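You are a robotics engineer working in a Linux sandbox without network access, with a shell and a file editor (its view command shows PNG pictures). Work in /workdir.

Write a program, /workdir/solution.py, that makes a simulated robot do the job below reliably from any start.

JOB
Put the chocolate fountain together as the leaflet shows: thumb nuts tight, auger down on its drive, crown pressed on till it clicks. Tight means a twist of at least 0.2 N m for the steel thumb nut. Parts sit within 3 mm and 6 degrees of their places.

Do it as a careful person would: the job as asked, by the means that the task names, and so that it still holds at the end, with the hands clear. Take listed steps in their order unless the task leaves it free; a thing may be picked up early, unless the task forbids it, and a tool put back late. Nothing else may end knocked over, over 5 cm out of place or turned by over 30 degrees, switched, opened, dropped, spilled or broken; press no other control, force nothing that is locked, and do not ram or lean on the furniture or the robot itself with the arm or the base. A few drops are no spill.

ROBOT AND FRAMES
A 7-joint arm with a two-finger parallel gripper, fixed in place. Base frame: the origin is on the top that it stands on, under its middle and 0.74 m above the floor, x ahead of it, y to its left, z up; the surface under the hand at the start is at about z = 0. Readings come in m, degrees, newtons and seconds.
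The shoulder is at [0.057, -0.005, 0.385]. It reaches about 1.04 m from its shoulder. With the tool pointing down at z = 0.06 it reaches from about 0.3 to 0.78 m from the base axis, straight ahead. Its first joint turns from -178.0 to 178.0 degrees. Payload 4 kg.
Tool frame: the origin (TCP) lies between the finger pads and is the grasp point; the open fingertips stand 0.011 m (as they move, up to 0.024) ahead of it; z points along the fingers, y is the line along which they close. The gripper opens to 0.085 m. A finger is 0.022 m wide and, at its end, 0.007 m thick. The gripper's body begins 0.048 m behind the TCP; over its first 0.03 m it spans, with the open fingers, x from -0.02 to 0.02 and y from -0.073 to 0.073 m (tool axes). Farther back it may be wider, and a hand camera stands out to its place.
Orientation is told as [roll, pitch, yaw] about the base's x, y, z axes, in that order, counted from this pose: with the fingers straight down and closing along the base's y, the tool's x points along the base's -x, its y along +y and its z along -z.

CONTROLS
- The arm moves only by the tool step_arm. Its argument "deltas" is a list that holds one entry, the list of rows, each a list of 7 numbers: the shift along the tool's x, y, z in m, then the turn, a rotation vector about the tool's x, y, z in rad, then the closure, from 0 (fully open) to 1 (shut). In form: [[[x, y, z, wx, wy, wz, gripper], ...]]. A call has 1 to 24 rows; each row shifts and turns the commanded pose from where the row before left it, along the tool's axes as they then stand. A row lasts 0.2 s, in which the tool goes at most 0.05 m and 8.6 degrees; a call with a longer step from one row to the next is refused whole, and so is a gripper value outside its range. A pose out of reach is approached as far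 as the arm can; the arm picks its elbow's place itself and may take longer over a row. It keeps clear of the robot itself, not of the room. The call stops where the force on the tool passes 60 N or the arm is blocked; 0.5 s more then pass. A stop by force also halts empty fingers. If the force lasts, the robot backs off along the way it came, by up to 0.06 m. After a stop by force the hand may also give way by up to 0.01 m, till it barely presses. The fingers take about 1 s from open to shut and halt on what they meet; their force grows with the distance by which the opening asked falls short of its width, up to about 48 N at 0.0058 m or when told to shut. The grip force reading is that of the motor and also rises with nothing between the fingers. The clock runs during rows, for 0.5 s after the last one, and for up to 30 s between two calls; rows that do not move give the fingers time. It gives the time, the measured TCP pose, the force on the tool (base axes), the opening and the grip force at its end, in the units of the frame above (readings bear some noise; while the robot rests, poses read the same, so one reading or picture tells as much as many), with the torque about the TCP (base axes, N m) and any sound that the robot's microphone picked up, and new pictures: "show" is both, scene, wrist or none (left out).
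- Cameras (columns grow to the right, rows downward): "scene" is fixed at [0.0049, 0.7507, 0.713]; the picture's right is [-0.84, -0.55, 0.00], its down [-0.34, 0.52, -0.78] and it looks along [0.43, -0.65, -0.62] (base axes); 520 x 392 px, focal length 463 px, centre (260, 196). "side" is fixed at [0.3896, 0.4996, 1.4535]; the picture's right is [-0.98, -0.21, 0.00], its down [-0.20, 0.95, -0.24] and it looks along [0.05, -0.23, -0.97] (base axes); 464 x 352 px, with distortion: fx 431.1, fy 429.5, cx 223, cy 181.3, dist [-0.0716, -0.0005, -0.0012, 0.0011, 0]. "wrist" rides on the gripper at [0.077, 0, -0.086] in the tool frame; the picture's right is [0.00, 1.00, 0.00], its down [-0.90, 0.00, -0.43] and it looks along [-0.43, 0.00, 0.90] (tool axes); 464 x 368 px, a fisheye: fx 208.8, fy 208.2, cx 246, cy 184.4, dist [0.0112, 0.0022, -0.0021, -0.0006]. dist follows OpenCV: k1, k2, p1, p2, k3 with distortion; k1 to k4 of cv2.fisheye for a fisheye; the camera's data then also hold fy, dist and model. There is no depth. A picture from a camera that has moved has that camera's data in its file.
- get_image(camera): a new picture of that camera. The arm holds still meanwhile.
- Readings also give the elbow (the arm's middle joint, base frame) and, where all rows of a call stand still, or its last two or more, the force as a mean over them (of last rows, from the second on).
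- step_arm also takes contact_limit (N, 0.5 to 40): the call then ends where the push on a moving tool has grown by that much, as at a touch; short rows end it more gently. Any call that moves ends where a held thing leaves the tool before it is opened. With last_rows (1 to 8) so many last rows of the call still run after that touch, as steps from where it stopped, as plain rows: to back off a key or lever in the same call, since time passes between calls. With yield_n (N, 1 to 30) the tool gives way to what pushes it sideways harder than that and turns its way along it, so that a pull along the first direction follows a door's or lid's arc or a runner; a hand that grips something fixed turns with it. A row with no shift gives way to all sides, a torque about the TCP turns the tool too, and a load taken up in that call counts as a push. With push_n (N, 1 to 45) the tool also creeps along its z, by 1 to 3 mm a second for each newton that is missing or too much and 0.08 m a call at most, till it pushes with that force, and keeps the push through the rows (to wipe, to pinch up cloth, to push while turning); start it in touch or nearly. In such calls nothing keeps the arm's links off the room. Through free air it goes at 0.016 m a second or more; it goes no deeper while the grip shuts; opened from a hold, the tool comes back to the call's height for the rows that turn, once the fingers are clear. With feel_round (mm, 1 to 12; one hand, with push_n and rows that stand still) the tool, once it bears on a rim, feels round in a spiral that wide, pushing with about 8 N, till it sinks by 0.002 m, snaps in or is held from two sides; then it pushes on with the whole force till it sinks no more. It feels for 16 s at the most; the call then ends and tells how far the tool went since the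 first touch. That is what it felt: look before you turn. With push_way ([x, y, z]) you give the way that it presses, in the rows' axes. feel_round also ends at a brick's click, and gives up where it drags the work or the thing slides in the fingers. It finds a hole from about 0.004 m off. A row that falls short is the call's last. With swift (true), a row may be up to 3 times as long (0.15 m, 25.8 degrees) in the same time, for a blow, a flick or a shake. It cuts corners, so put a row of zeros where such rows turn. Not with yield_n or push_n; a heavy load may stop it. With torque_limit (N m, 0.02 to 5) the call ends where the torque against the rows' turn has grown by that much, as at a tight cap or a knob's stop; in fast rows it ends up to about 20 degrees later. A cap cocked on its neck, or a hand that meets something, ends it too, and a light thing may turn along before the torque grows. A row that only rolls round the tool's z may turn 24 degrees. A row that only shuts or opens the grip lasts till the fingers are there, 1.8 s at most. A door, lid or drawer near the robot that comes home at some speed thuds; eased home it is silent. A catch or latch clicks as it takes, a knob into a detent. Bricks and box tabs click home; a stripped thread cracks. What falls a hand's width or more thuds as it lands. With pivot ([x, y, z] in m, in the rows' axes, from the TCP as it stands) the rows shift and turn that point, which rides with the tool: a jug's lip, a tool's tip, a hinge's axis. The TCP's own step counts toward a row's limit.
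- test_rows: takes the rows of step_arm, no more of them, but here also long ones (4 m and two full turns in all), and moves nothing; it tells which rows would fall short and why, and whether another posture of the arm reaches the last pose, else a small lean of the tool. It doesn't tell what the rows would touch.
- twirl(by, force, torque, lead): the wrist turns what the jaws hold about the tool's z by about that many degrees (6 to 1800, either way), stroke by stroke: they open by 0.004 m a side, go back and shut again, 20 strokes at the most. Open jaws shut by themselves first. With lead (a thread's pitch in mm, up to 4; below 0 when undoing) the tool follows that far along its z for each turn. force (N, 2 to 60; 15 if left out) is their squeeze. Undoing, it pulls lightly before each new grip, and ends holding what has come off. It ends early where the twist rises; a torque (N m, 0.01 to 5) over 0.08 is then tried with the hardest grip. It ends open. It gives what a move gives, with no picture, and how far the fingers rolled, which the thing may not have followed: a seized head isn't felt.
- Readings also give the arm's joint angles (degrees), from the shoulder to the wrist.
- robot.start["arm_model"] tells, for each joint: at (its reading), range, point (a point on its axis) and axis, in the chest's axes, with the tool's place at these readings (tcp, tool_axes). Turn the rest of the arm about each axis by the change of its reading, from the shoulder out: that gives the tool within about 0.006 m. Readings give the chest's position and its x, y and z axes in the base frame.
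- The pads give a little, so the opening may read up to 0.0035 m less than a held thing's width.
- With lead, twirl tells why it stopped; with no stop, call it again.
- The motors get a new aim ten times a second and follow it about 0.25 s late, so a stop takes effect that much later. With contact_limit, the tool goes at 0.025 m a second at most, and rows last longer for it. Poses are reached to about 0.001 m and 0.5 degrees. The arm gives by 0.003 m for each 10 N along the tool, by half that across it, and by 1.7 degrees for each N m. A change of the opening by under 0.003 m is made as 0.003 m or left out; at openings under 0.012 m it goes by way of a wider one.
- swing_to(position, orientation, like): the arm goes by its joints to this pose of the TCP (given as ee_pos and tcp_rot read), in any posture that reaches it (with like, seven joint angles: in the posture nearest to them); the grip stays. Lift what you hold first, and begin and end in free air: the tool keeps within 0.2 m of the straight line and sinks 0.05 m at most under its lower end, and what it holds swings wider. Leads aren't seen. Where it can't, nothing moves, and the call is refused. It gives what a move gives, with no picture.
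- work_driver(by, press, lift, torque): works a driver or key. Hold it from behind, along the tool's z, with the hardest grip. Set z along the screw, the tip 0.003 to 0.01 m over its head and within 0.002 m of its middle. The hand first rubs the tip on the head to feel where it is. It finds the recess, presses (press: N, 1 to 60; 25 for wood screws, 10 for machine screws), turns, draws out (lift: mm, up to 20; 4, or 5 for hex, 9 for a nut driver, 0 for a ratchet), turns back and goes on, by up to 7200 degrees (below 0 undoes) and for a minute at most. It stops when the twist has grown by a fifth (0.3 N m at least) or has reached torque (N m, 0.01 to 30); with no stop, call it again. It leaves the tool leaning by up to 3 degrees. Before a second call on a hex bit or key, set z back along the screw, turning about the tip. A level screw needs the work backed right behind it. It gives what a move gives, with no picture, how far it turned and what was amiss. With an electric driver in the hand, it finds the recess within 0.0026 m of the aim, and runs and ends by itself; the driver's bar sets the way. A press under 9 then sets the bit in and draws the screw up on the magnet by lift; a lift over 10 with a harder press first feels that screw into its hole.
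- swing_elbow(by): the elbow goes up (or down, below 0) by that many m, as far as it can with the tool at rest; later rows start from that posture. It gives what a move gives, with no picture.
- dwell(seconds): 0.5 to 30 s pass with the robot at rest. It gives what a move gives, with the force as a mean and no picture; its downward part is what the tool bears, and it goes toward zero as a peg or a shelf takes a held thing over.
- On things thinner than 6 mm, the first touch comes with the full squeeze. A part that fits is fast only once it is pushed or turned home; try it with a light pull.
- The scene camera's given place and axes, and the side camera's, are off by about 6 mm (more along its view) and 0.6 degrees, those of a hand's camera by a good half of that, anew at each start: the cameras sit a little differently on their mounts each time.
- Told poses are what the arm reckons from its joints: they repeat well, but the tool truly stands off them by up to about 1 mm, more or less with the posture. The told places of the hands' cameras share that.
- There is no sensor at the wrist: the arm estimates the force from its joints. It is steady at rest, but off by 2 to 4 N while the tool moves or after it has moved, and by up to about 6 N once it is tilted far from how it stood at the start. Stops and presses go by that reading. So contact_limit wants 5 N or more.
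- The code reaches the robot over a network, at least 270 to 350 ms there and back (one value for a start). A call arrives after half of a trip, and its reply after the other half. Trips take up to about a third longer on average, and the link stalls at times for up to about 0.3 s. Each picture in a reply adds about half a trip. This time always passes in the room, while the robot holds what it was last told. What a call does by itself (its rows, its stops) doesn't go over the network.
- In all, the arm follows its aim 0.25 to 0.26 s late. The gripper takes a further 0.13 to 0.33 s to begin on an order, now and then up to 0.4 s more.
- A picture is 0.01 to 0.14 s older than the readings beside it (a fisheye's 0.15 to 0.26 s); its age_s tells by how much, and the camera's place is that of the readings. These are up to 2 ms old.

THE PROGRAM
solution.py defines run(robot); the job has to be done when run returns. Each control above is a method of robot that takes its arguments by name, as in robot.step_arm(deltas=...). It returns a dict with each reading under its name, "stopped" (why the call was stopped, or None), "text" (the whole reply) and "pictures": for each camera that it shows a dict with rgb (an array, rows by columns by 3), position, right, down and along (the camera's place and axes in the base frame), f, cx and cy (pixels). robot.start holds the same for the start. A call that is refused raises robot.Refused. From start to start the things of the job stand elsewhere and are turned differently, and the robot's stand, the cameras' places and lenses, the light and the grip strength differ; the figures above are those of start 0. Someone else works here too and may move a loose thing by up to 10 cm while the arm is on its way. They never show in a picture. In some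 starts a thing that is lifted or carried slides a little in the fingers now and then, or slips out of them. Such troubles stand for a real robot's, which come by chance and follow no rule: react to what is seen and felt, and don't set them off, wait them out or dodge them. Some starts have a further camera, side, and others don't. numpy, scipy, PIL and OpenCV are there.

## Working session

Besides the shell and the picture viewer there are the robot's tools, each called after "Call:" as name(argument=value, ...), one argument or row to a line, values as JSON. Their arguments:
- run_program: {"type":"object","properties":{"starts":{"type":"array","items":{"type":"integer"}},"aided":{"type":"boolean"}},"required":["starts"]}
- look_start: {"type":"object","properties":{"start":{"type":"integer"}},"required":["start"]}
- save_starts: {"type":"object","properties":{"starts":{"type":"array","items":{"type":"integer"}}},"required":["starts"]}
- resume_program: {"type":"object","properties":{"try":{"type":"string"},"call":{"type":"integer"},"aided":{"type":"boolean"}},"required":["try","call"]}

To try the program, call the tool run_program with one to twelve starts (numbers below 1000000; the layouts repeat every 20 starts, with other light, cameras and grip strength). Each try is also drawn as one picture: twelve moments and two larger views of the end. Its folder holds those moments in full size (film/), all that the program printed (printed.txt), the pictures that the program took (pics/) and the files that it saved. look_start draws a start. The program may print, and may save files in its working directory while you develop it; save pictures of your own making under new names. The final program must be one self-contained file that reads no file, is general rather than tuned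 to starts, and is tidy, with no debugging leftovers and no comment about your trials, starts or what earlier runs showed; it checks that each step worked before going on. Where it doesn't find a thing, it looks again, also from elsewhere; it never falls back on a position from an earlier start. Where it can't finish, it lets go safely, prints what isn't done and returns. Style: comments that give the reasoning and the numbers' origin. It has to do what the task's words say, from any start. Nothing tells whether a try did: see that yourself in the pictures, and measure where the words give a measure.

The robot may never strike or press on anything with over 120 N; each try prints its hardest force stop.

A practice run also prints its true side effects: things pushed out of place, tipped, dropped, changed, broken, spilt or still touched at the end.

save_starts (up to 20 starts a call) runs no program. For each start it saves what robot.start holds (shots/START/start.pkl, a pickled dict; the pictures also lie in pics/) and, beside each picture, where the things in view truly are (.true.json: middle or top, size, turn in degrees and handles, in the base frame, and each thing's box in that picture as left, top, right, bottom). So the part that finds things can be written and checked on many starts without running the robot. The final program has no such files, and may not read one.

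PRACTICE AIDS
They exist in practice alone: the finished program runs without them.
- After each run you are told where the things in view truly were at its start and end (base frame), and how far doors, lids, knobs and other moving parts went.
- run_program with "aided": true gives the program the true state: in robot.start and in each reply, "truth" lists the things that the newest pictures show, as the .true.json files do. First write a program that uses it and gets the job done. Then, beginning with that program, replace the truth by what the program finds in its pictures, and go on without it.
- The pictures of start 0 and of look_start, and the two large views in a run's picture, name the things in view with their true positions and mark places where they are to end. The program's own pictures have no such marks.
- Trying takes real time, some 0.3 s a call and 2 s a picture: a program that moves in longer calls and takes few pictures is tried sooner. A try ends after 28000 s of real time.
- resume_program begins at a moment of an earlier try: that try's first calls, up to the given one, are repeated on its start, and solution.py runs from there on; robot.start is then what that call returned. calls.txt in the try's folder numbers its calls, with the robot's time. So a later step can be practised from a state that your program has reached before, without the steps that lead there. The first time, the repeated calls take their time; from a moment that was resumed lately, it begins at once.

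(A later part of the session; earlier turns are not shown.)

```bash
cd /workdir && sed -n 521,1000p solution.py
```

```text
    def pixels(self, points):
        own = (points - self.origin) @ self.basis.T
        off = np.hypot(own[..., 0], own[..., 1]) + 1e-12
        angle = np.arctan2(off, own[..., 2])
        scale = angle * np.polyval(self.lens, angle * angle) / off
        return own[..., :2] * scale[..., None] * self.focal + self.centre

    def sights(self, uv):
        """The lines of sight through pixels."""
        flat = (uv - self.centre) / self.focal
        bent = np.linalg.norm(flat, axis=-1, keepdims=True) + 1e-12
        angle = bent / np.polyval(self.lens, bent * bent)
        angle = bent / np.polyval(self.lens, angle * angle)
        return np.concatenate([flat / bent * np.sin(angle), np.cos(angle)], -1) @ self.basis

    @cached_property
    def in_lens(self):
        """1 inside the fisheye's image circle, which ends 63 degrees off its axis."""
        mask = np.zeros(self.rgb.shape[:2], np.float32)
        cv2.circle(mask, tuple(map(int, self.centre)), int(1.1 * self.focal[0]), 1, -1)
        mask[:2], mask[-2:], mask[:, :2], mask[:, -2:] = 0, 0, 0, 0
        return mask

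    @cached_property
    def open_view(self):
        """1 where the picture shows the room and not the hand."""
        mask = self.in_lens.copy()
        for ball, uv in zip(self.hand, self.pixels(self.hand[:, :3])):
            size = self.focal[0] * (ball[3] + 0.002) / np.linalg.norm(ball[:3] - self.origin)
            cv2.circle(mask, tuple(map(int, uv)), int(size) + 1, 0, -1)
        return mask

    def edges(self, blur):
        """The edge tensor at twice the picture's size, so that it can be read between pixels.

        With a blur (pixels) it serves a search in steps, and the hand's own edges are left out.
        """
        if blur not in self.tensors:
            large = cv2.resize(self.rgb, None, fx=2, fy=2, interpolation=cv2.INTER_CUBIC)
            tensor = edge_tensor(large, 1.4 if blur else 1.0, 3, 1.5)
            if blur:
                room = cv2.resize(self.open_view, None, fx=2, fy=2)
                tensor = blurred(tensor * room[..., None], 2 * blur)
            self.tensors[blur] = tensor
        return self.tensors[blur]

    def shows(self, points):
        """For each point whether it is in the picture and not behind the hand."""
        sight = points - self.origin
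        far = np.linalg.norm(sight, axis=1, keepdims=True)
        offsets = self.hand[:, :3] - self.origin
        along = np.minimum(sight / far @ offsets.T, far)
        miss = (offsets ** 2).sum(axis=1) - 2 * along * (sight / far @ offsets.T) + along ** 2
        hidden = (miss < (self.hand[:, 3] + 0.0005) ** 2).any(axis=1)
        return (sample(self.in_lens, self.pixels(points)[None])[0] > 0.9) & ~hidden

    def pixels_apart(self, shape, *poses):
        """How far a shape's edges at one pose lie from those at another, on average."""
        a, b = (self.pixels(pose.foot + shape.edges[:, :3] @ pose.axes.T) for pose in poses)
        return np.linalg.norm(a - b, axis=1).mean()

    def hues(self, grid):
        """The shares of red, green and blue at a two-dimensional array of points."""
        rgb = sample(self.rgb, self.pixels(grid)) + 10      # so that black comes out grey
        return rgb / rgb.sum(axis=-1, keepdims=True)

    def edge_match(self, points, tangents, blur=0):
        """0 to 1 for each point of a drawn edge: how well the picture has an edge along it."""
        uv = self.pixels(points)
        way = self.pixels(points + 1e-4 * tangents) - uv
        x, y = way[..., 0], way[..., 1]
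        t = sample(self.edges(blur), 2 * uv + 0.5)
        across = (t[..., 0] * y * y - 2 * t[..., 1] * x * y + t[..., 2] * x * x) / (x * x + y * y)
        # An edge that crosses the drawn one speaks against it.
        return np.maximum(2 * across - t[..., 0] - t[..., 2], -0.1)


# ---------------------------------------------------------------------------- fitting shapes

Pose = namedtuple('Pose', 'foot axes score')


def circle(radius, z, x=0.0):
    """A level circle as rows (point, tangent)."""
    a = np.linspace(0, 2 * np.pi, int(np.clip(2600 * radius, 20, 90)), endpoint=False)
    c, s = np.cos(a), np.sin(a)
    return np.c_[x + radius * c, radius * s, z + 0 * a, -s, c, 0 * a]


def line(a, b):
    way = np.subtract(b, a)
    count = min(int(np.linalg.norm(way) / 0.002) + 2, 24)
    return np.c_[np.linspace(a, b, count), np.tile(way / np.linalg.norm(way), (count, 1))]


class Shape:
    """The edges that a thing shows, about the middle of its foot.  Sizes are given in mm.

    circles: (radius, z) or (radius, z, x).  rods, of which the two flanks show: (radius, bottom,
    top, x).  body, which hides edges and is in the arm's way: rings (inner, outer, bottom, top).
    """

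    def __init__(self, circles, body=(), rods=(), lines=()):
        self.body, self.rods = np.array(body) / 1000, np.array(rods) / 1000
        self.edges = np.vstack([circle(*np.divide(c, 1000)) for c in circles]
                               + [line(*ends) for ends in np.array(lines) / 1000])
        self.radius = max([ring[1] for ring in self.body], default=0)
        self.height = self.edges[:, 2].max()
        self.long = self.height > 0.1

    def foot_height(self, tilt):
        """How high the middle of its foot is above its lowest point when it is tilted."""
        c, s = np.cos(np.radians(tilt)), np.sin(np.radians(tilt))
        return max(outer * s - z * c for _, outer, *ends in self.body for z in ends)

    def wire(self, eye):
        """The edges in sight from a point of the thing's own frame."""
        wire = [self.edges]
        for radius, bottom, top, x in self.rods:
            to_eye = eye - [x, 0, 0]
            off = np.degrees(np.arccos(radius / max(np.hypot(*to_eye[:2]), radius)))
            for side in (off, -off) if off else ():
                flank = [x, 0, 0] + radius * heading(bearing(to_eye) + side)
                wire.append(line(at(flank, bottom), at(flank, top)))
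        wire = np.vstack(wire)
        sight = eye - wire[:, :3]
        sight /= np.linalg.norm(sight, axis=1, keepdims=True)
        way = wire[:, None, :3] + np.geomspace(0.001, 0.2, 40)[:, None] * sight[:, None]
        rho, z = np.hypot(way[..., 0], way[..., 1]), way[..., 2]
        hidden = np.zeros(rho.shape, bool)
        for inner, outer, bottom, top in self.body:
            hidden |= (rho > inner + 1e-4) & (rho < outer - 1e-4) & (z > bottom) & (z < top)
        hidden[0] = False       # never none at all
        return wire[~hidden.any(axis=1)]


def fit(views, shape, foot, axes, spread):
    """The pose near the given one that lays a shape's edges best on those in the pictures.

    spread: how far off it may be, along its own x, y, z in mm and about them in degrees.
    The score runs from 0 to 1; it is lowered where little of the thing is in sight.
    """
    wires = [shape.wire((view.origin - foot) @ axes) for view in views]
    seen = [wire[view.shows(foot + wire[:, :3] @ axes.T)] for view, wire in zip(views, wires)]
    if not any(map(len, seen)):
        return Pose(foot, axes, 0.0)
    count = max(sum(map(len, seen)), 0.6 * max(map(len, wires)))
    spread = np.r_[np.divide(spread[:3], 1000), np.radians(spread[3:])]
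    middle = np.vstack(seen)[:, :3].mean(axis=0) * UP      # turns about it shift the edges least

    def poses(changes):
        turned = axes @ rot_of(changes[:, 3:])
        return foot + (changes[:, :3] + middle) @ axes.T - turned @ middle, turned

    def scores(changes):
        feet, turned = poses(changes)
        turned = turned.transpose(0, 2, 1)
        return sum(view.edge_match(feet[:, None] + own[:, :3] @ turned, own[:, 3:] @ turned).sum(1)
                   for view, own in zip(views, seen) if len(own)) / count

    # A cloud of poses is drawn together round its best ones; unlike a descent it gets past the
    # side peaks that the reflections in the steel make.
    rng = np.random.default_rng(0)
    cloud = rng.normal(size=(900, 6))
    for shrink in 0.3 * 0.68 ** np.arange(10):
        value = scores(cloud * spread) - 0.004 * (cloud[:, spread > 0] ** 2).sum(axis=1)
        best = cloud[np.argsort(-value)[:16]]
        parent, other, one, two = rng.integers(16, size=(4, 240))
        cloud = np.vstack([best, best[np.minimum(parent, other)] + 0.4 * (best[one] - best[two])
                           + shrink * rng.normal(size=(240, 6))])
    feet, turned = poses(best[:1] * spread)
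    return Pose(feet[0], turned[0], float(scores(best[:1] * spread)[0]))


def weakest_match(views, shape, pose):
    """A pose's score among those edges alone that run the way in which it fits worst."""
    weakest = []
    for view in views:
        wire = shape.wire((view.origin - pose.foot) @ pose.axes)
        points, tangents = pose.foot + wire[:, :3] @ pose.axes.T, wire[:, 3:] @ pose.axes.T
        match, seen = view.edge_match(points[None], tangents[None])[0], view.shows(points)
        x, y = (view.pixels(points + 1e-4 * tangents) - view.pixels(points)).T
        groups = [seen & (np.abs(wrap(np.degrees(np.arctan2(y, x)) - way, 180)) < 30)
                  for way in range(0, 180, 15)]
        weakest.append(min((match[own].mean() for own in groups if own.sum() > 5), default=0))
    return np.mean(weakest)


def rough_scores(views, shape, feet, axes, coarse=1):
    """Scores of a shape at many places close to each other; what is out of sight counts 0."""
    total = np.zeros(len(feet))
    for view in views:
        wire = shape.wire((view.origin - feet.mean(axis=0)) @ axes)
        wire = wire[::len(wire) // 70 + 1]
        total += view.edge_match(feet[:, None] + wire[:, :3] @ axes.T, wire[:, 3:] @ axes.T,
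                                 blur=0.6 * coarse).mean(axis=1)
    return total


def level_grid(centre, reach, step, z):
    ticks = np.arange(-reach, reach, step)
    return np.dstack(np.meshgrid(centre[0] + ticks, centre[1] + ticks, z, indexing='ij'))


def search(views, shape, centre, reach, ground, tilt):
    """Likely poses of a round shape that stands or lies at a tilt, the best first.

    ground gives for level places the height of what it rests on, or nan where it cannot be.
    """
    # Steps of 1.5 pixels; a long shape that lies needs many headings and gets by with 3 pixels.
    coarse = 2 if tilt and shape.long else 1
    step = 0.007 * coarse * min(np.linalg.norm(view.origin - centre) for view in views)
    grid = level_grid(centre, reach, step, 0.0)
    grid[..., 2] = ground(grid[..., :2]) + shape.foot_height(tilt)
    found = []
    for yaw in range(0, 360, 15 if coarse == 1 else 5) if tilt % 180 else (0,):
        axes = rot_z(yaw) @ rot_of([np.radians(tilt), 0, 0])
        feet, scores = grid - at(axes[:, 2], 0) * shape.height / 2, np.zeros(grid.shape[:2])
        for i, j in itertools.product(range(0, len(grid), 24), repeat=2):
            tile, free = feet[i:i + 24, j:j + 24], np.isfinite(grid[i:i + 24, j:j + 24, 2])
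            if free.any():
                scores[i:i + 24, j:j + 24][free] = rough_scores(views, shape, tile[free], axes,
                                                                coarse)
        peaks = (scores == maximum_filter(scores, 7)) & (scores > 0.4 * scores.max())
        found += [Pose(foot, axes, score) for foot, score in zip(feet[peaks], scores[peaks])]
    return sorted(found, key=lambda pose: -pose.score)


def odd_spots(views, grid, radius):
    """For a grid of 2 mm, how much each place is unlike the ground all round it, in every view.

    From afar, a small part that has fallen over is just such a spot.
    """
    size, spots = int(radius / 0.002) + 4, []
    ring = cv2.circle(np.zeros((2 * size + 1,) * 2, np.uint8), (size, size), size, 1)
    for view in views:
        uv = view.pixels(grid)
        plan = blurred(np.dstack([np.log(sample(view.rgb, uv).mean(axis=2) + 20),
                                  8 * view.hues(grid)]), 1.2)       # hues differ far less
        unlike = plan - np.clip(plan, cv2.erode(plan, ring), cv2.dilate(plan, ring))
        unlike = np.linalg.norm(unlike, axis=2) * (sample(view.open_view, uv) > 0.9)
        spots.append(blurred(unlike, 0.25 * size))      # glints lie differently in each view
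    return np.min(spots, axis=0)


def best_turn(views, shape, foot):
    """The axes at which a shape that is the same after half a turn fits best."""
    return max((rot_z(yaw) for yaw in range(0, 180, 2)),
               key=lambda axes: rough_scores(views, shape, foot[None], axes)[0])


def green_board(view):
    """Middle, axes and half sizes of the green board that the small parts lie on, or None."""
    grid = level_grid(view.origin, 0.7, 0.004, BOARD_TOP)
    # Green makes up 0.38 of the board's colour, and no more than 0.34 of anything near it.
    green = (view.hues(grid)[..., 1] > 0.358) & (sample(view.open_view, view.pixels(grid)) > 0.9)
    green = cv2.morphologyEx(green.astype(np.uint8), cv2.MORPH_OPEN, np.ones((3, 3)))
    count, labels, stats, _ = cv2.connectedComponentsWithStats(green)
    if count < 2 or stats[1:, cv2.CC_STAT_AREA].max() * 0.004 ** 2 < 0.03:
        return None
    inside = grid[labels == 1 + stats[1:, cv2.CC_STAT_AREA].argmax()]
    middle, sizes, yaw = cv2.minAreaRect(inside[:, :2].astype(np.float32))
    return at(middle, BOARD_TOP), rot_z(yaw), np.array(sizes) / 2


def printed_points(first, second):
    """Places of the corners of print and the like, from two pictures taken a few cm apart."""
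    greys = [cv2.cvtColor(v.rgb, cv2.COLOR_RGB2GRAY).astype(np.uint8) for v in (first, second)]
    room = cv2.erode(first.open_view, np.ones((13, 13))).astype(np.uint8)
    here = cv2.goodFeaturesToTrack(greys[0], 1500, 0.004, 4, mask=room)
    there = cv2.calcOpticalFlowPyrLK(*greys, here, None, winSize=(13, 13))[0]
    back = cv2.calcOpticalFlowPyrLK(*greys[::-1], there, None, winSize=(13, 13))[0]
    same = np.linalg.norm(back - here, axis=2)[:, 0] < 0.5
    a, b = first.sights(here[same, 0]), second.sights(there[same, 0])
    across = np.cross(a, b)
    far = ((np.cross(second.origin - first.origin, b) * across).sum(axis=1)
           / ((across ** 2).sum(axis=1) + 1e-12))
    points = first.origin + far[:, None] * a
    return points[np.linalg.norm(second.pixels(points) - there[same, 0], axis=1) < 0.7]


# ---------------------------------------------------------------------------- the fountain

STUD = 52       # mm from the bowl's middle to each stud, and from the column's to each hole


def tier_shape(rim):
    return Shape([(19.8, 42), (22.4, 42), (19.8, 24.5), (rim - 0.5, 3)],
                 [(19.8, 22.4, 24.5, 42), (20, rim / 2 + 12, 0, 22), (20, rim - 4, 0, 8),
                  (20, rim, 0, 3)])


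# The sizes are the parts' own, as they measure in close pictures and between the jaws.
COLUMN_FOOT = [((a * x0, y0, 3), (a * x1, y1, 3)) for a in (1, -1)
               for x0, y0, x1, y1 in ((24, 12, 64, 12), (24, -12, 64, -12), (66, -10, 66, 10))]
SHAPES = {
    'bowl': Shape([(104, 93.5), (98.8, 92), (89.5, 67)], [(98.8, 104, 0, 92)]),
    'studs': Shape([(r, z, x) for r, z in ((7.5, 72), (3, 93)) for x in (STUD, -STUD)],
                   rods=[(*rod, x) for rod in ((7.5, 60, 72), (3, 74, 93)) for x in (STUD, -STUD)]),
    'seal': Shape([(12.8, 8), (6.5, 7.5), (12.8, 0), (6.5, 0)], [(6.5, 12.8, 0, 7.5)]),
    'column': Shape([(17.3, 170), (19, 170), (4, 3, STUD), (4, 3, -STUD)],
                    [(17.3, 19, 0, 170), (0, 23, 42, 47)], [(19, 55, 165, 0)], COLUMN_FOOT),
    'tube': Shape([(17.3, 170), (19, 170)], [(17.3, 19, 0, 170)], [(19, 55, 165, 0)]),
    # Seen from above, a lying column shows its flanks best, and its foot only edge-on.
    'lying column': Shape([(19, 170), (23, 45)], [(0, 19, 0, 170)],
                          [(19, z, z + 36, 0) for z in (5, 55, 93, 131)], COLUMN_FOOT[::3]),
    'nut': Shape([(13.2, 15), (4.3, 15), (13.2, 5), (7.8, 0), (4.3, 0)],
                 [(4.3, 13.2, 5, 15), (4.3, 7.8, 0, 5)], [(13.2, 6, 14, 0), (7.8, 1, 4, 0)]),
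    'auger': Shape([(6, 200), (14.3, 33)], [(0, 13.8, 33, 160), (0, 6, 0, 200)],
                   [(6, 170, 200, 0), (14, 36, 150, 0)]),
    'tip': Shape([(6, 200)], [(0, 6, 0, 200)], [(6, 178, 200, 0)]),
    'large': tier_shape(70),
    'middle': tier_shape(56),
    'small': tier_shape(43.5),
    'sleeve': Shape([(23, 23), (19.8, 23), (22.8, 0), (19.8, 0)], [(19.8, 22.8, 0, 23)]),
    'crown': Shape([(28.5, 28), (27, 28), (21, 13), (12, 12.5), (22.6, 13), (22.6, 0), (19.5, 0)],
                   [(27, 28.5, 20, 28), (22, 27, 14, 20), (19.5, 22.6, 0, 14),
                    (12, 22.6, 10.5, 12.4)], [(22.6, 1, 11, 0)]),
}
SMALL_PARTS = ('seal', 'sleeve 1', 'sleeve 2', 'column', 'auger', 'crown', 'nut 1', 'nut 2')
TIERS = ('large', 'middle', 'small')
# The tilts at which a part lies by itself once it has fallen over, and the most that it may have
# while it leans on something.  Seal and sleeves are the same upside down.
RESTS = {'column': (91.8,), 'auger': (90,), 'seal': (90,), 'sleeve': (90,), 'nut': (90, 180),
         'crown': (77, 180)}
MOST_TILT = {'column': 110, 'auger': 110, 'seal': 75, 'sleeve': 75, 'nut': 165, 'crown': 165,
             'large': 15, 'middle': 15, 'small': 15}
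# Scores above which a search takes a thing as found; shiny steel scores lower than dull faces.
SURE = {'bowl': 0.28, 'seal': 0.38, 'column': 0.26, 'nut': 0.42, 'auger': 0.26, 'large': 0.28,
        'middle': 0.28, 'small': 0.26, 'sleeve': 0.29, 'crown': 0.26}


def kind(name):
    return name.split()[0]


def tilt_of(pose):
    return float(np.degrees(np.arccos(np.clip(pose.axes[2, 2], -1, 1))))


def stands(pose):
    return tilt_of(pose) <= 2.5


def rests(name):
    return (0, *RESTS.get(kind(name), ()))


def leans(name, tilt):
    return min(abs(tilt - rest) for rest in rests(name)) > 2.5


def middle_of(name, pose):
    return pose.foot + SHAPES[kind(name)].height / 2 * pose.axes[:, 2]


def leeway(name, pose, mm):
    """The spread for the fit of a resting part whose place may be off by some mm."""
    spin = min(mm, 2) * (name == 'column')          # the rest are round
    swerve = mm if SHAPES[kind(name)].long else 3 * mm
    if leans(name, tilt_of(pose)):
        return 0.7 * mm, 0.7 * mm, 0.7 * mm, 0.6 * swerve, 0.6 * swerve, 3 * spin
    if 45 < tilt_of(pose) < 135:
        return mm, 0.2 * mm, 1.5 * mm, 0.15 * mm, swerve, 3 * spin
    return mm, mm, 0, 0, 0, spin


def body_balls(name):
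    """A part as balls about its foot."""
    rods = []
    for inner, outer, bottom, top in SHAPES[kind(name)].body:
        radius = min((outer - inner) / 2 + 0.002, 0.012)
        inset = min(radius, (top - bottom) / 2)
        rods += [beads(at((outer - radius) * heading(a), bottom + inset),
                       at((outer - radius) * heading(a), top - inset), max(radius, 0.005))
                 for a in range(0, 360, 45)]
    if name == 'column':
        rods.append(beads((-0.058, 0, 0.006), (0.058, 0, 0.006), 0.012))
    return np.vstack(rods)


def right_colour(name, views, pose):
    """Whether the colours at a pose go with a part: edges alone take one ring for another."""
    def ring(radius, z):
        return pose.foot + circle(radius, z)[None, :, :3] @ pose.axes.T

    if kind(name) == 'sleeve':
        # Its dark rim has about half the brightness of the picture's light parts; steel has more.
        shades = [np.median(sample(view.rgb, view.pixels(ring(0.0214, 0.022))))
                  / np.percentile(view.rgb, 90) for view in views]
        if min(shades) > 0.63:
            return False
    # Red makes up half of the colour of the seal's top face, and a third of anything grey.
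    red = max(np.median(view.hues(ring(0.0097, 0.008))[..., 0]) for view in views) > 0.44
    return red == (name == 'seal')


# ---------------------------------------------------------------------------- finding things

def view_pose(target, distance, side, lean):
    """The hand's pose that has the target in the picture's upper half, clear of the fingers."""
    axes = hand_axes(side, lean)
    sight = axes @ rot_y(-17.5) @ UP        # 8 degrees above the camera's axis
    return target - distance * sight - axes @ CAMERA_IN_HAND, axes


def likeliest(shape, views, poses):
    """The pose that close pictures bear out best, or None if they bear out none.

    A rim or the board's edge scores as well as a fallen part, but only along its own direction:
    across it the match is about 0, and a part's 0.12 or more.  A long part has too few such edges.
    """
    poses = [(pose, 1 if shape.long else weakest_match(views, shape, pose))
             for pose in poses if pose.score > 0.25]
    poses = [(pose.score + 0.4 * weakest, pose._replace(score=min(pose.score, weakest + 0.15)))
             for pose, weakest in poses if weakest > 0.1]
    return max(poses, key=lambda rated: rated[0])[1] if poses else None


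class Bench:
    """Where the things are, as far as the hand camera has told."""

    def __init__(self, arm):
        self.arm, self.room = arm, arm.room
        self.mount = np.zeros(6)
        self.things = {}
        self.board = None
        self.high_views = []
        self.first = {}         # the things as the survey found them
        self.trails = {}        # where a part was missed, then each place where it seemed to lie

    def look(self):
        picture = self.arm.robot.get_image(camera='wrist')['pictures']['wrist']
        return View(picture, self.arm, self.mount)

    def look_at(self, target, distance, turn=0, lean=-10, aside=0.0, unlike=None):
        """A picture of a place, as near to the wanted viewpoint as the arm gets.

        turn: where the camera is to be, counted from the robot's side of the target.
        aside: how far the target is to lie off the picture's middle.
        unlike: a view that this one should not repeat.
        """
        options, hand = [], self.arm.balls()
        for more, swerve, tip in itertools.product(
                (0, 0.04, 0.1, 0.18), (0, 20, -20, 45, -45, 90, -90), (0, -12, 12, -25, 25)):
            side = bearing(-target) + turn + swerve
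            pose = view_pose(target + aside * heading(side + 90), distance + more, side, lean + tip)
            cost = 1500 * more + 3 * abs(swerve) + 2 * abs(tip)
            if unlike and apart(pose[0] + pose[1] @ CAMERA_IN_HAND, unlike.origin) < distance / 2:
                cost += 500
            if self.room.clearance(placed(hand, *pose)) > 0.026:
                options.append((cost, [pose], None))
        self.arm.go_to_best(options)
        return self.look()

    def look_aside(self):
        """A picture from 5 cm to the side, and as much higher as the hand needs to get there."""
        (p, axes), hand = self.arm.aim, self.arm.balls()
        poses = [(p + rise * UP + aside * axes[:, 1], axes)
                 for rise in (0.03, 0.06, 0.1, 0.15) for aside in (0.05, -0.05)]
        self.arm.go_to_best([(50 * rank, [pose], None) for rank, pose in enumerate(poses)
                             if self.room.clearance(placed(hand, *pose)) > 0.026])
        return self.look()

    def note(self, name, pose):
        self.things[name] = pose
        x, y, z = pose.foot
        if tilt_of(pose) < 8:
            rings = [(x, y, inner, outer, z + bottom, z + top)
                     for inner, outer, bottom, top in SHAPES[kind(name)].body]
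            rings += [(*(pose.foot + s * pose.axes[:, 0])[:2], 0, 0.015, z, z + 0.003)
                      for s in (-0.055, -0.032, 0.032, 0.055) if name == 'column']
        else:
            rings = [(x, y, 0, r, z - r, z + r)
                     for x, y, z, r in placed(body_balls(name), pose.foot, pose.axes)]
        self.room.rings[name] = rings

    def forget(self, name):
        self.things.pop(name, None)
        self.room.rings.pop(name, None)
```

```bash
cd /workdir && sed -n 1001,1480p solution.py
```

```text
    def note_board(self, view):
        self.board = green_board(view) or self.board
        if self.board:
            self.room.blocks['board'] = block(*self.board, BOARD_TOP)

    def on_board(self, xy, inset=0.0):
        middle, axes, half = self.board
        return (np.abs((xy[..., :2] - middle[:2]) @ axes[:2, :2]) < half - inset).all(axis=-1)

    def in_board(self, shape, pose):
        """Whether a pose has a shape deeper inside the board than the pictures can be off."""
        edges = pose.foot + shape.edges[:, :3] @ pose.axes.T
        return (self.on_board(edges, 0.01) & (edges[:, 2] < BOARD_TOP - 0.01)).any()

    def ground(self, name, xy):
        """Height of the ground under a part at level places; nan where it cannot be."""
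        z = np.where(self.on_board(xy), BOARD_TOP, TRAY_TOP if name in TIERS else 0)
        radius = SHAPES[kind(name)].radius
        z[(xy @ PLATE[:4, :2].T - PLATE[:4, 3]).max(axis=-1) < 0.7 * radius] = np.nan
        for other, pose in self.things.items():
            off = np.linalg.norm(xy - middle_of(other, pose)[:2], axis=-1)
            if other != name:
                z[off < SHAPES[kind(other)].radius + 0.7 * radius] = np.nan
            if other == 'bowl' and kind(name) in ('seal', 'nut') and self.first:
                z[(off > 0.03) & (off < 0.08)] = BOWL_FLOOR         # where one may have dropped
        return z

    def footings(self, name, tilt):
        """How far below the ground under its middle a part may have its lowest point."""
        if name == 'auger' and not tilt:            # it is kept in a hole in the board
            return (0.016, 0) if self.first else (0.016,)
        # What leans may have its lower end on the table, beside the board.
        return (0, BOARD_TOP) if leans(name, tilt) else (0,)

    def sightings(self, name, views, centre, reach, tilt):
        """The poses at about a tilt, round a place, in which a thing fits the pictures best."""
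        shape = SHAPES['lying column' if name == 'column' and tilt else kind(name)]
        any_turn = name == 'column' and not tilt
        guesses = [guess for drop in self.footings(name, tilt)
                   for guess in search(views, SHAPES['tube'] if any_turn else shape, centre, reach,
                                       lambda xy: self.ground(name, xy) - drop, tilt)]
        guesses = [guess for guess in guesses if guess.foot[2] > shape.foot_height(tilt) - 0.001]
        guesses.sort(key=lambda pose: -pose.score)
        for guess in guesses[:3 if leans(name, tilt) else 16 if tilt % 180 else 8]:
            axes = best_turn(views, shape, guess.foot) if any_turn else guess.axes
            pose = fit(views, shape, guess.foot, axes, leeway(name, guess, 2.5))
            if leans(name, tilt) and self.in_board(shape, pose):
                continue
            if right_colour(name, views, pose):
                # A pose that is free to turn every way finds more edges by chance.
                yield pose._replace(score=pose.score * (0.87 if leans(name, tilt) else 1))

    def best_sighting(self, name, views, centre, reach):
        """The pose of a standing thing round a place, or None if it is not there."""
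        return max((pose for pose in self.sightings(name, views, centre, reach, 0)
                    if pose.score > SURE[kind(name)]), key=lambda pose: pose.score, default=None)

    def find(self, name, views, centre, reach):
        """Look for a standing thing round a place and note it; true if it is there."""
        if pose := self.best_sighting(name, views, centre, reach):
            self.note(name, pose)
        return bool(pose)

    def calibrate(self, views, names, spread):
        """Find the camera's mount and the joints' offsets from small parts seen from many sides."""
        sightings = []
        marks = np.array([self.things[name].foot + 0.012 * UP for name in names])
        for view, (index, name) in itertools.product(views, enumerate(names)):
            pose = fit([view], SHAPES[kind(name)], self.things[name].foot, UPRIGHT,
                       (spread, spread, 0, 0, 0, 0))
            if pose.score > SURE[kind(name)]:
                sightings.append((view, index, view.pixels(pose.foot + 0.012 * UP)))

        # The mount is told to be good to 4 mm and 0.35 degrees, and the tool to 1 mm, which
        # makes some 0.05 degrees a joint.  The parts may be anywhere.
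        likely = np.repeat([0.004, np.radians(0.35), 0.05, 0.05], [3, 3, 7, 2 * len(marks)])

        def misses(x):
            for view in views:
                view.correct(x[:6], x[6:13])
            moved = marks + np.c_[x[13:].reshape(-1, 2), np.zeros(len(marks))]
            pixels = np.ravel([view.pixels(moved[index]) - uv for view, index, uv in sightings])
            return np.r_[pixels / 0.25, x / likely]         # sightings scatter by 0.25 pixels

        start = np.r_[self.mount, self.arm.offsets, np.zeros(2 * len(marks))]
        x = least_squares(misses, start, loss='soft_l1', x_scale=likely).x
        misses(x)
        self.mount = x[:6]
        self.arm.set_offsets(x[6:13])
        for name, shift in zip(names, x[13:].reshape(-1, 2)):
            self.note(name, self.things[name]._replace(foot=self.things[name].foot + at(shift, 0)))

    def note_leaflet(self, points):
        """Mark whatever stands high and is none of the fountain's parts: that is the leaflet."""
        points = points[(points[:, 2] > 0.04) & (points[:, 2] < 0.32) & ~self.on_board(points)
                        & (np.hypot(points[:, 0], points[:, 1]) > 0.22)]
        for name, pose in self.things.items():
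            off = np.linalg.norm(points[:, :2] - pose.foot[:2], axis=1)
            points = points[off > SHAPES[kind(name)].radius + 0.04]
        company = (np.linalg.norm(points[:, None] - points, axis=2) < 0.04).sum(axis=1)
        posts = {tuple(p[:2] // 0.03): p for p in sorted(points[company > 4], key=lambda p: p[2])}
        self.room.rings['leaflet'] = [(x, y, 0, 0.03, 0, z + 0.02) for x, y, z in posts.values()]

    def survey(self):
        """Find everything from above, where the hand cannot meet anything."""
        arm = self.arm
        self.room.blocks['unknown'] = np.array([[*UP, TALLEST]])
        arm.shift(max(0.42 - arm.p[2], 0.01) * UP)
        # The stand may face the table or look along it to the right: either way, half left is free.
        views = []
        for direction in (45, 20, 70):
            views.append(self.look_at(0.5 * heading(direction), 0.6, lean=-5))
            self.note_board(views[-1])
            if self.board and self.find('bowl', views[-1:], self.board[0], 0.6):
                break
        else:
            raise Trouble('the base and the board of parts are not in sight')
        views.append(self.look_at(self.board[0], 0.42))
        self.note_board(views[-1])
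        middle, bowl = self.board[0], self.things['bowl'].foot
        views.append(self.look_at(middle, 0.42, turn=-100))
        # These are plain enough to be found in one picture, before the camera is calibrated.
        marks = [name for name in ('seal', 'sleeve 1', 'sleeve 2')
                 if any(self.find(name, [view], middle, 0.22) for view in views[-2:])]
        if not marks:
            raise Trouble('no part is to be made out on the board')
        # The tiers and the leaflet lie beyond the base: two pairs of pictures look that way.
        back, beyond = heading(bearing(middle - bowl)), []
        for ahead, lean in ((0.2, 0), (0.45, 20)):
            target = bowl - ahead * back
            beyond.append(self.look_at(target, 0.62, wrap(bearing(back) - bearing(-target)), lean))
            arm.shift(0.035 * back)
            beyond.append(self.look())
        self.calibrate(views + beyond[:2], marks, 4)
        for name in SMALL_PARTS:
            if name not in self.things:
                self.find(name, views[-2:], middle, 0.22)
        for name in TIERS:
            self.find(name, beyond[::2], bowl - 0.3 * back, 0.33)
        points = np.vstack([printed_points(*beyond[:2]), printed_points(*beyond[2:])])
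        self.note_leaflet(points)
        # The things lie in a row along the wall that is behind the robot, 0.21 from its middle.
        row = np.mean([bowl] + [self.things[name].foot for name in TIERS if name in self.things], 0)
        inward = heading(bearing(row - middle) + 90)
        self.room.blocks['wall'] = np.array([[*inward * np.sign(inward @ middle), -0.16]])
        del self.room.blocks['unknown']
        # The tallest first: while the hand keeps above that one, it is above the others too.
        for name in sorted(SMALL_PARTS + TIERS, key=lambda name: -SHAPES[kind(name)].height):
            if name not in self.things:
                self.find_again(name, bowl - 0.3 * back if name in TIERS else middle)
                self.note_leaflet(points)
        self.high_views, self.first = views, dict(self.things)

    def look_closely(self):
        """Calibrate the camera from near by."""
        names = [name for name, pose in self.things.items()
                 if kind(name) in ('seal', 'sleeve', 'nut') and stands(pose)]
        middle = np.mean([self.things[name].foot for name in names], axis=0) + 0.012 * UP
        # Opposite sides tell the camera's sideways offset; shifts tell its distance and roll.
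        views = [self.look_at(middle, 0.21, turn, lean, aside) for turn, lean, aside in
                 ((-80, 10, 0.09), (-80, 10, -0.09), (80, -15, -0.09), (80, -15, 0.09))]
        self.calibrate(self.high_views + views, names, 2)

    def measure_base(self, shown):
        """Measure the base from opposite sides, so that errors of the camera's mount cancel.

        shown: what tells its turn, the bare 'studs' or the 'column'; None if that is hidden.
        """
        shape = SHAPES['bowl']
        for _ in range(2):
            old = self.things['bowl']
            views = [self.look_at(at(old.foot, 0.075), 0.2 if shown == 'studs' else 0.3, turn, -17)
                     for turn in (70, -70)]
            guesses = [old] + search(views, shape, old.foot, 0.03, lambda xy: 0, 0)[:4]
            seen = [max((fit([view], shape, guess.foot, UPRIGHT, (2, 2, 0, 0, 0, 0))
                         for guess in guesses), key=lambda pose: pose.score) for view in views]
            # The mount's error puts them up to 4 mm apart; with more, the worse one is false.
            best = max(seen, key=lambda pose: pose.score)
            foot = np.mean([pose.foot for pose in seen if apart(pose.foot, best.foot) < 0.006], 0)
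            if best.score > SURE['bowl']:
                break
            self.find_again('bowl', old.foot)
        else:
            raise Trouble('the base cannot be measured')
        turn = 0
        if shown:
            shape, place = SHAPES[shown], at(foot, 0 if shown == 'studs' else 0.072)
            axes = fit(views, shape, place, best_turn(views, shape, place),
                       (0.3, 0.3, 0, 0, 0, 2)).axes
            turn = wrap(bearing(axes[:, 0]) - bearing(old.axes[:, 0]), 180)     # studs keep order
        self.note('bowl', Pose(foot, rot_z(turn) @ old.axes, best.score))

    def still_there(self, name, view):
        """Measure a resting part afresh in a close picture; false if it is not as it was noted."""
        old, shape = self.things[name], SHAPES[kind(name)]
        pose = fit([view], shape, old.foot, old.axes, leeway(name, old, 3))
        fallen_nut = kind(name) == 'nut' and not stands(old)    # mirrors the ground: fewer edges
        if pose.score < (0.4 if fallen_nut else 0.7) * SURE[kind(name)]:
            return False
        if kind(name) == 'nut' and stands(old):
            # From afar it looks the same upside down; from near, the wrong end fits a third less.
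            other = fit([view], shape, old.foot + shape.height * UP, old.axes @ rot_y(180),
                        leeway(name, old, 3))
            if other.score > 0.85 * pose.score:
                return False
        self.note(name, pose)
        return True

    def likely_spots(self, name, views, near, reach):
        """Where a part may be, by pictures from afar: where its shape fits, and at odd spots."""
        shape = SHAPES[kind(name)]
        seen = sorted((pose for tilt in (rests(name) if shape.long else (0,))
                       for pose in self.sightings(name, views, near, reach, tilt)),
                      key=lambda pose: -pose.score)
        spots = [middle_of(name, pose) for pose in seen if pose.score > 0.6 * SURE[kind(name)]]
        if not shape.long and name not in TIERS:
            grid = level_grid(near, reach + 2 * shape.radius, 0.002, 0.0)
            ground = self.ground(name, grid[..., :2])
            grid[..., 2] = np.nan_to_num(ground, nan=BOARD_TOP) + min(0.8 * shape.radius, 0.023)
            odd = odd_spots(views, grid, shape.radius)
            peaks = ((odd == maximum_filter(odd, 15)) & (odd > 0.02) & np.isfinite(ground)
                     & (np.abs(grid - near)[..., :2].max(axis=2) < reach))
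            ahead = int(bool(seen) and seen[0].score > SURE[kind(name)])
            spots[ahead:ahead] = grid[peaks][np.argsort(-odd[peaks])[:3]]
        return [spot for index, spot in enumerate(spots)
                if all(apart(spot, other) > 0.015 for other in spots[:index])][:4]

    def identify(self, name, spot):
        """See from two sides, near by, whether a part is at a spot: its pose, or None."""
        shape = SHAPES[kind(name)]
        if name in TIERS:       # their rims show best from above, and a few degrees matter
            distance, lean, step = 0.28, -10, 5
        else:
            distance, lean, step = max(0.16, 1.3 * shape.height), 30, 10 if shape.long else 15
        try:
            view = self.look_at(spot, distance, 45, lean)
            views = [view, self.look_at(spot, distance, -45, lean, unlike=view)]
        except Trouble:         # a spot that the hand cannot get near to is passed over
            return None
        tilts = [tilt for tilt in range(0, MOST_TILT[kind(name)] + 1, step) if leans(name, tilt)]
        reach = 0.04 if shape.long else min(shape.radius + 0.005, 0.03)
        return likeliest(shape, views, [pose for tilt in (*rests(name), *tilts)
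                                        for pose in self.sightings(name, views, spot, reach, tilt)])

    def candidates(self, name, near):
        """Look for a thing round a place, then farther off; yields what each look gives."""
        for distance, reach, turns in ((0.3, 0.14, (0, 70)), (0.45, 0.3, (-70, 30))):
            views = [self.look_at(at(near, 0.02), distance, turn) for turn in turns]
            for other, pose in list(self.things.items()):       # a neighbour may have been moved
                if (self.on_board(pose.foot) and stands(pose) and apart(pose.foot, near) < 0.14
                        and fit(views, SHAPES[kind(other)], pose.foot, pose.axes,
                                leeway(other, pose, 2)).score < 0.7 * SURE[kind(other)]):
                    self.find(other, views, pose.foot, 0.12)
            if name == 'bowl':
                yield self.best_sighting(name, views, near, reach)
            else:
                for spot in self.likely_spots(name, views, near, reach):
                    yield self.identify(name, spot)

    def find_again(self, name, near):
        """Find a thing that is not as it was noted, however it stands or lies."""
        self.forget(name)
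        near, *doubtful = self.trails.pop(name, [near])     # a false find must not lead astray
        shape, found = SHAPES[kind(name)], []
        # Till it is found, the hand keeps above wherever it may stand.
        top = TALLEST if name == 'bowl' else BOARD_TOP + shape.height
        self.room.rings[name] = [(*near[:2], 0, 0.22, 0, top)]
        for pose in filter(None, self.candidates(name, near)):
            # A tilted part is seen less surely than an upright one.  Unless the find is plain,
            # the search goes on; a far one counts less, and so does one that came to nothing.
            tilt = tilt_of(pose)
            plain = tilt < 20 or (not leans(name, tilt) if shape.long else pose.score > 0.3)
            doubts = sum(apart(middle_of(name, pose), spot) < 0.012 for spot in doubtful)
            found.append((pose.score + 0.1 * plain - 0.08 * doubts - 0.2 * apart(pose.foot, near),
                          pose))
            if plain and not doubts:
                break
        if not found:
            raise Trouble(f'the {kind(name)} is not to be found')
        self.note(name, max(found, key=lambda rated: rated[0])[1])
        if not stands(self.things[name]):
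            self.trails[name] = [near, *doubtful, middle_of(name, self.things[name])]
# ---------------------------------------------------------------------------- handling parts

# width: as the jaws read it.  hold: height of the grip above the part's foot.  depth: how far
# ahead of the TCP that point lies.  leans: of the hand, the preferred one first.  mouth: height
# in the part of the hole that has to find its mate.  play: half of what that hole forgives.
Grip = namedtuple('Grip', 'width hold depth leans mouth play')
GRIPS = {
    'seal': Grip(0.026, 0.0065, 0.0205, (0, 8, -8), 0, 0.002),
    'column': Grip(0.038, 0.152, 0.008, (15, 22, 8, 30), 0, 0.0008),
    'nut': Grip(0.026, 0.011, 0.018, (20, 26, 32, 38, 44), 0, 0.001),
    'auger': Grip(0.012, 0.188, 0.018, (0, 10, -10, 18, -18), 0, 0.002),
    # What goes down the column is held from the side, so that the palm passes the auger's tip.
    'large': Grip(0.045, 0.040, 0.011, (-62, -66, -58), 0.0245, 0.0012),
    'middle': Grip(0.045, 0.040, 0.011, (-54, -58, -50, -62), 0.0245, 0.0012),
    'small': Grip(0.045, 0.040, 0.011, (-42, -35, -50, -58), 0.0245, 0.0012),
    'sleeve': Grip(0.0455, 0.018, 0.011, (-56, -60, -52, -45, -64), 0, 0.0012),
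    'crown': Grip(0.055, 0.022, 0.010, (0, 8, -8, 16), 0, 0.0015),
}
# A long part that lies is gripped at a slant and brought upright on the way; the column is then
# held nearer to its balance.
LYING_GRIPS = {'column': GRIPS['column']._replace(hold=0.1, leans=(45, 52, 40, 60)),
               'auger': GRIPS['auger']._replace(leans=(45, -45, 35, -55, 55, -65))}
SKIRT_GRIP = GRIPS['crown']._replace(width=0.045, hold=0, depth=0.018)     # when it is upside down
ALL_SIDES = range(0, 360, 15)


def grip_pose(grip, foot, side, lean, top=UP, ground=None):
    """The hand's pose on a part whose axis points along `top`."""
    axes, point = hand_axes(side, lean), foot + grip.hold * top
    # The pads, 0.022 wide, keep their lower corner 2 mm above the ground or the part's foot.
    corner = (fingertip(grip.width) - grip.depth) * -axes[2, 2] + 0.011 * abs(axes[2, 0])
    point[2] = max(point[2], (foot[2] if ground is None else ground) + corner + 0.002)
    return point - grip.depth * axes[:, 2], axes


class Hand:
    """Takes a part, keeps track of how it sits in the fingers, and sets it down."""

    def __init__(self, bench):
        self.bench, self.arm, self.room = bench, bench.arm, bench.room
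        self.name = None        # of the held part
        self.part = None        # its Pose in the tool frame
        self.source = None      # the hand's pose where it was taken
        self.grip = None
        self.regripped = []

    def opening(self, spare):
        return min(self.grip.width + spare, WIDEST)

    def crowding(self, pose, lift, spare, skip):
        """A cost for how near the open hand comes to other things on its way down to a pose."""
        ground = 'board' if self.bench.on_board(pose[0] + 0.018 * pose[1][:, 2]) else 'table'
        hand = hand_balls(self.opening(spare))
        gap = min(self.room.clearance(placed(hand, *raised(pose, h)), (ground, *skip))
                  for h in np.linspace(0, lift, 4))
        return 3000 * max(0, 0.012 - gap) if gap > 0.003 else np.inf

    def slanted_ways(self, name, part, lean, after):
        """The ways down onto a tilted part such that a turn from `lean` to `after` raises it."""
        tilt, top, ways = tilt_of(part), part.axes[:, 2], []
        ground = max(part.foot[2] - SHAPES[kind(name)].foot_height(tilt),
                     BOARD_TOP * self.bench.on_board(part.foot + self.grip.hold * top))
        sides = [bearing(top) + 90 + 90 * way for way in (1, -1) if way * (after - lean) >= 0]
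        if tilt > 172 or (tilt < 20 and after == lean):
            sides = ALL_SIDES
        for side, (rise, cost) in itertools.product(sides, ((0, 0), (0.005, 100))):
            pose = raised(grip_pose(self.grip, part.foot, side, lean, top, ground), rise)
            ways.append((cost + self.crowding(pose, 0.06, 0.024, [name]),
                         [raised(pose, 0.06), pose], after))
        return ways

    def ways_to_take(self, name, part, lean):
        """The ways down onto a part that give the hand this lean once the part is upright."""
        if not stands(part):
            return [way for first in (lean - tilt_of(part), lean + tilt_of(part)) if abs(first) < 62
                    for way in self.slanted_ways(name, part, first, lean)]
        across = bearing(part.axes[:, 1])
        poses = [grip_pose(self.grip, part.foot, side, lean)
                 for side in ((across, across + 180) if name == 'column' else ALL_SIDES)]
        return [(self.crowding(pose, 0.06, 0.024, [name]), [raised(pose, 0.06), pose], lean)
                for pose in poses]

    def ways_to_tip(self, name, part):
        """The ways to grip a part just to set it down better, each with the lean for that.

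        The hand turns by a right angle at most, so what is upside down goes onto its side first.
        The flat seal needs less, for it drops onto its face.  A part that is long or only leans a
        little, or where the hand has no room to turn, merely gets a better place.
        """
        tilt, ways = tilt_of(part), []
        turn = min(tilt - 90 * (tilt > 105), 40 if name == 'seal' else 90)
        halves = (0,) if tilt < 20 or name in LYING_GRIPS else (turn / 2, -turn / 2, 0)
        for middle, half in itertools.product((0, -10, 15, -25, 30, -42), halves):
            if -60 < middle - abs(half) and middle + abs(half) < 50:
                ways += [(cost + 400 * (not half), *way) for cost, *way
                         in self.slanted_ways(name, part, middle - half, middle + half)]
        return ways

    def tip(self, lean):
        """Set the held part down at this lean, on a near and free place, ready to be taken."""
        arm, name, shape, ways = self.arm, self.name, SHAPES[kind(self.name)], []

        def room_for(balls):
            return self.room.clearance(balls, ('board', 'table'))

        def merit(place):
            free = room_for(np.array([[*place, shape.radius]]))
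            return min(free, 0.05) - 0.05 * apart(place, arm.p)

        # Where parts stood at first, the ground is known to be level.
        first = self.bench.first
        places = [first[other].foot for other in (TIERS if name in TIERS else SMALL_PARTS)
                  if stands(first[other]) and other != 'auger']
        for place, side in itertools.product(sorted(places, key=merit)[-3:], ALL_SIDES):
            axes = hand_axes(side, lean)
            part = Pose(place, axes @ self.part.axes, 1)
            part = part._replace(foot=place - at(part.axes[:, 2], 0) * shape.height / 2
                                 + shape.foot_height(tilt_of(part)) * UP)
            pose = (part.foot - axes @ self.part.foot, axes)
            if room_for(placed(arm.load, *pose)) < 0:
                continue
            cost = self.crowding(pose, 0.06, 0.016, []) - 3000 * merit(place)
            if 60 < tilt_of(part) < 135:        # on its side, it must suit the next grip
                then = next(arm.ranked(self.ways_to_take(name, part, 45) if shape.long
                                       else self.ways_to_tip(name, part), arm.q), None)
                cost += then.cost if then else np.inf
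            ways.append((cost, [raised(pose, 0.06), pose], None))
        arm.touch_down(arm.go_to_best(ways).poses[1])
        self.let_go()
        self.withdraw()

    def best_lean(self, name, places):
        """The lean that suits both where the part is and places(lean), where it is to go.

        None if the part cannot be taken so as it is.
        """
        arm, part, costs = self.arm, self.bench.things[name], {}
        for rank, lean in enumerate(self.grip.leans):
            if costs and min(costs.values()) < 25 * rank + 60:
                break
            pick = next(arm.ranked(self.ways_to_take(name, part, lean), arm.q), None)
            if place := next(arm.ranked(places(lean), pick.q if pick else arm.q), None):
                costs[lean] = (pick.cost if pick else np.inf) + place.cost + 25 * rank
        if not costs:
            raise Trouble('its place is out of reach')
        return min(costs, key=costs.get) if min(costs.values()) < np.inf else None

    def come_to(self, name, ways):
        """Bring the open jaws round a part.  Returns the way taken, or None if the part is not
        as it was noted."""
        arm, bench = self.arm, self.bench
        old = bench.things[name]
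        arm.jaws(self.opening(0.024))
        way = arm.go_to_best(ways)
        if bench.still_there(name, bench.look()):
            new, (p, axes) = bench.things[name], way.poses[1]
            turn = rot_z(bearing(new.axes[:, 0]) - bearing(old.axes[:, 0]))
            pose = (new.foot + turn @ (p - old.foot), turn @ axes)
            arm.move(raised(pose, 0.04))
            # It is seen once more, unless it has fallen and may lie hidden from here.
            if not arm.move(pose, step=0.005, contact_limit=10) and (
                    bench.still_there(name, bench.look()) or not stands(old)
            ) and np.linalg.norm(bench.things[name].foot - new.foot) < 0.005:
                return way
            arm.move(raised(pose, 0.06))
        print(f'{name}: not as it was, looking again')
        bench.find_again(name, middle_of(name, old))
        return None

    def lift(self, name):
        """Shut the jaws on a part, note how it sits in them, and lift it."""
        arm, bench = self.arm, self.bench
        self.source = arm.aim
        arm.jaws(max(self.grip.width - 0.012, 0))       # far enough under its width for full force
        if abs(arm.gap - self.grip.width) > 0.004:
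            raise Trouble(f'the jaws closed to {1000 * arm.gap:.0f} mm')
        # The jaws have centred it.  It still rests, so one picture tells its place exactly.
        part, across = bench.things[name], arm.axes[:, 1]
        held = part.foot + part.axes[:, 2] * (part.axes[:, 2] @ (arm.p - part.foot))
        spin = 0 if name == 'column' else wrap(bearing(across @ part.axes), 180)
        bench.forget(name)
        bench.trails.pop(name, None)
        self.name = name
        self.hold(fit([bench.look()], SHAPES[kind(name)],
                      part.foot - across * (across @ (held - arm.p)), part.axes @ rot_z(spin),
                      leeway(name, part, 0.6)))
        if outside(PLATE, placed(arm.load, *arm.aim)) < 0.005:
            self.draw_out()
        if arm.move(raised(self.source, 0.06), step=0.005, contact_limit=20):
            raise Trouble('it is caught on something')

    def draw_out(self):
        """Move the held part sideways, just above the ground, till it is clear of the plate."""
        (p, axes), balls, ground = self.source, self.arm.balls(), ('board', 'table')

        def merit(shift):
            gaps = [self.room.clearance(placed(balls, p + share * shift, axes), skip)
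```

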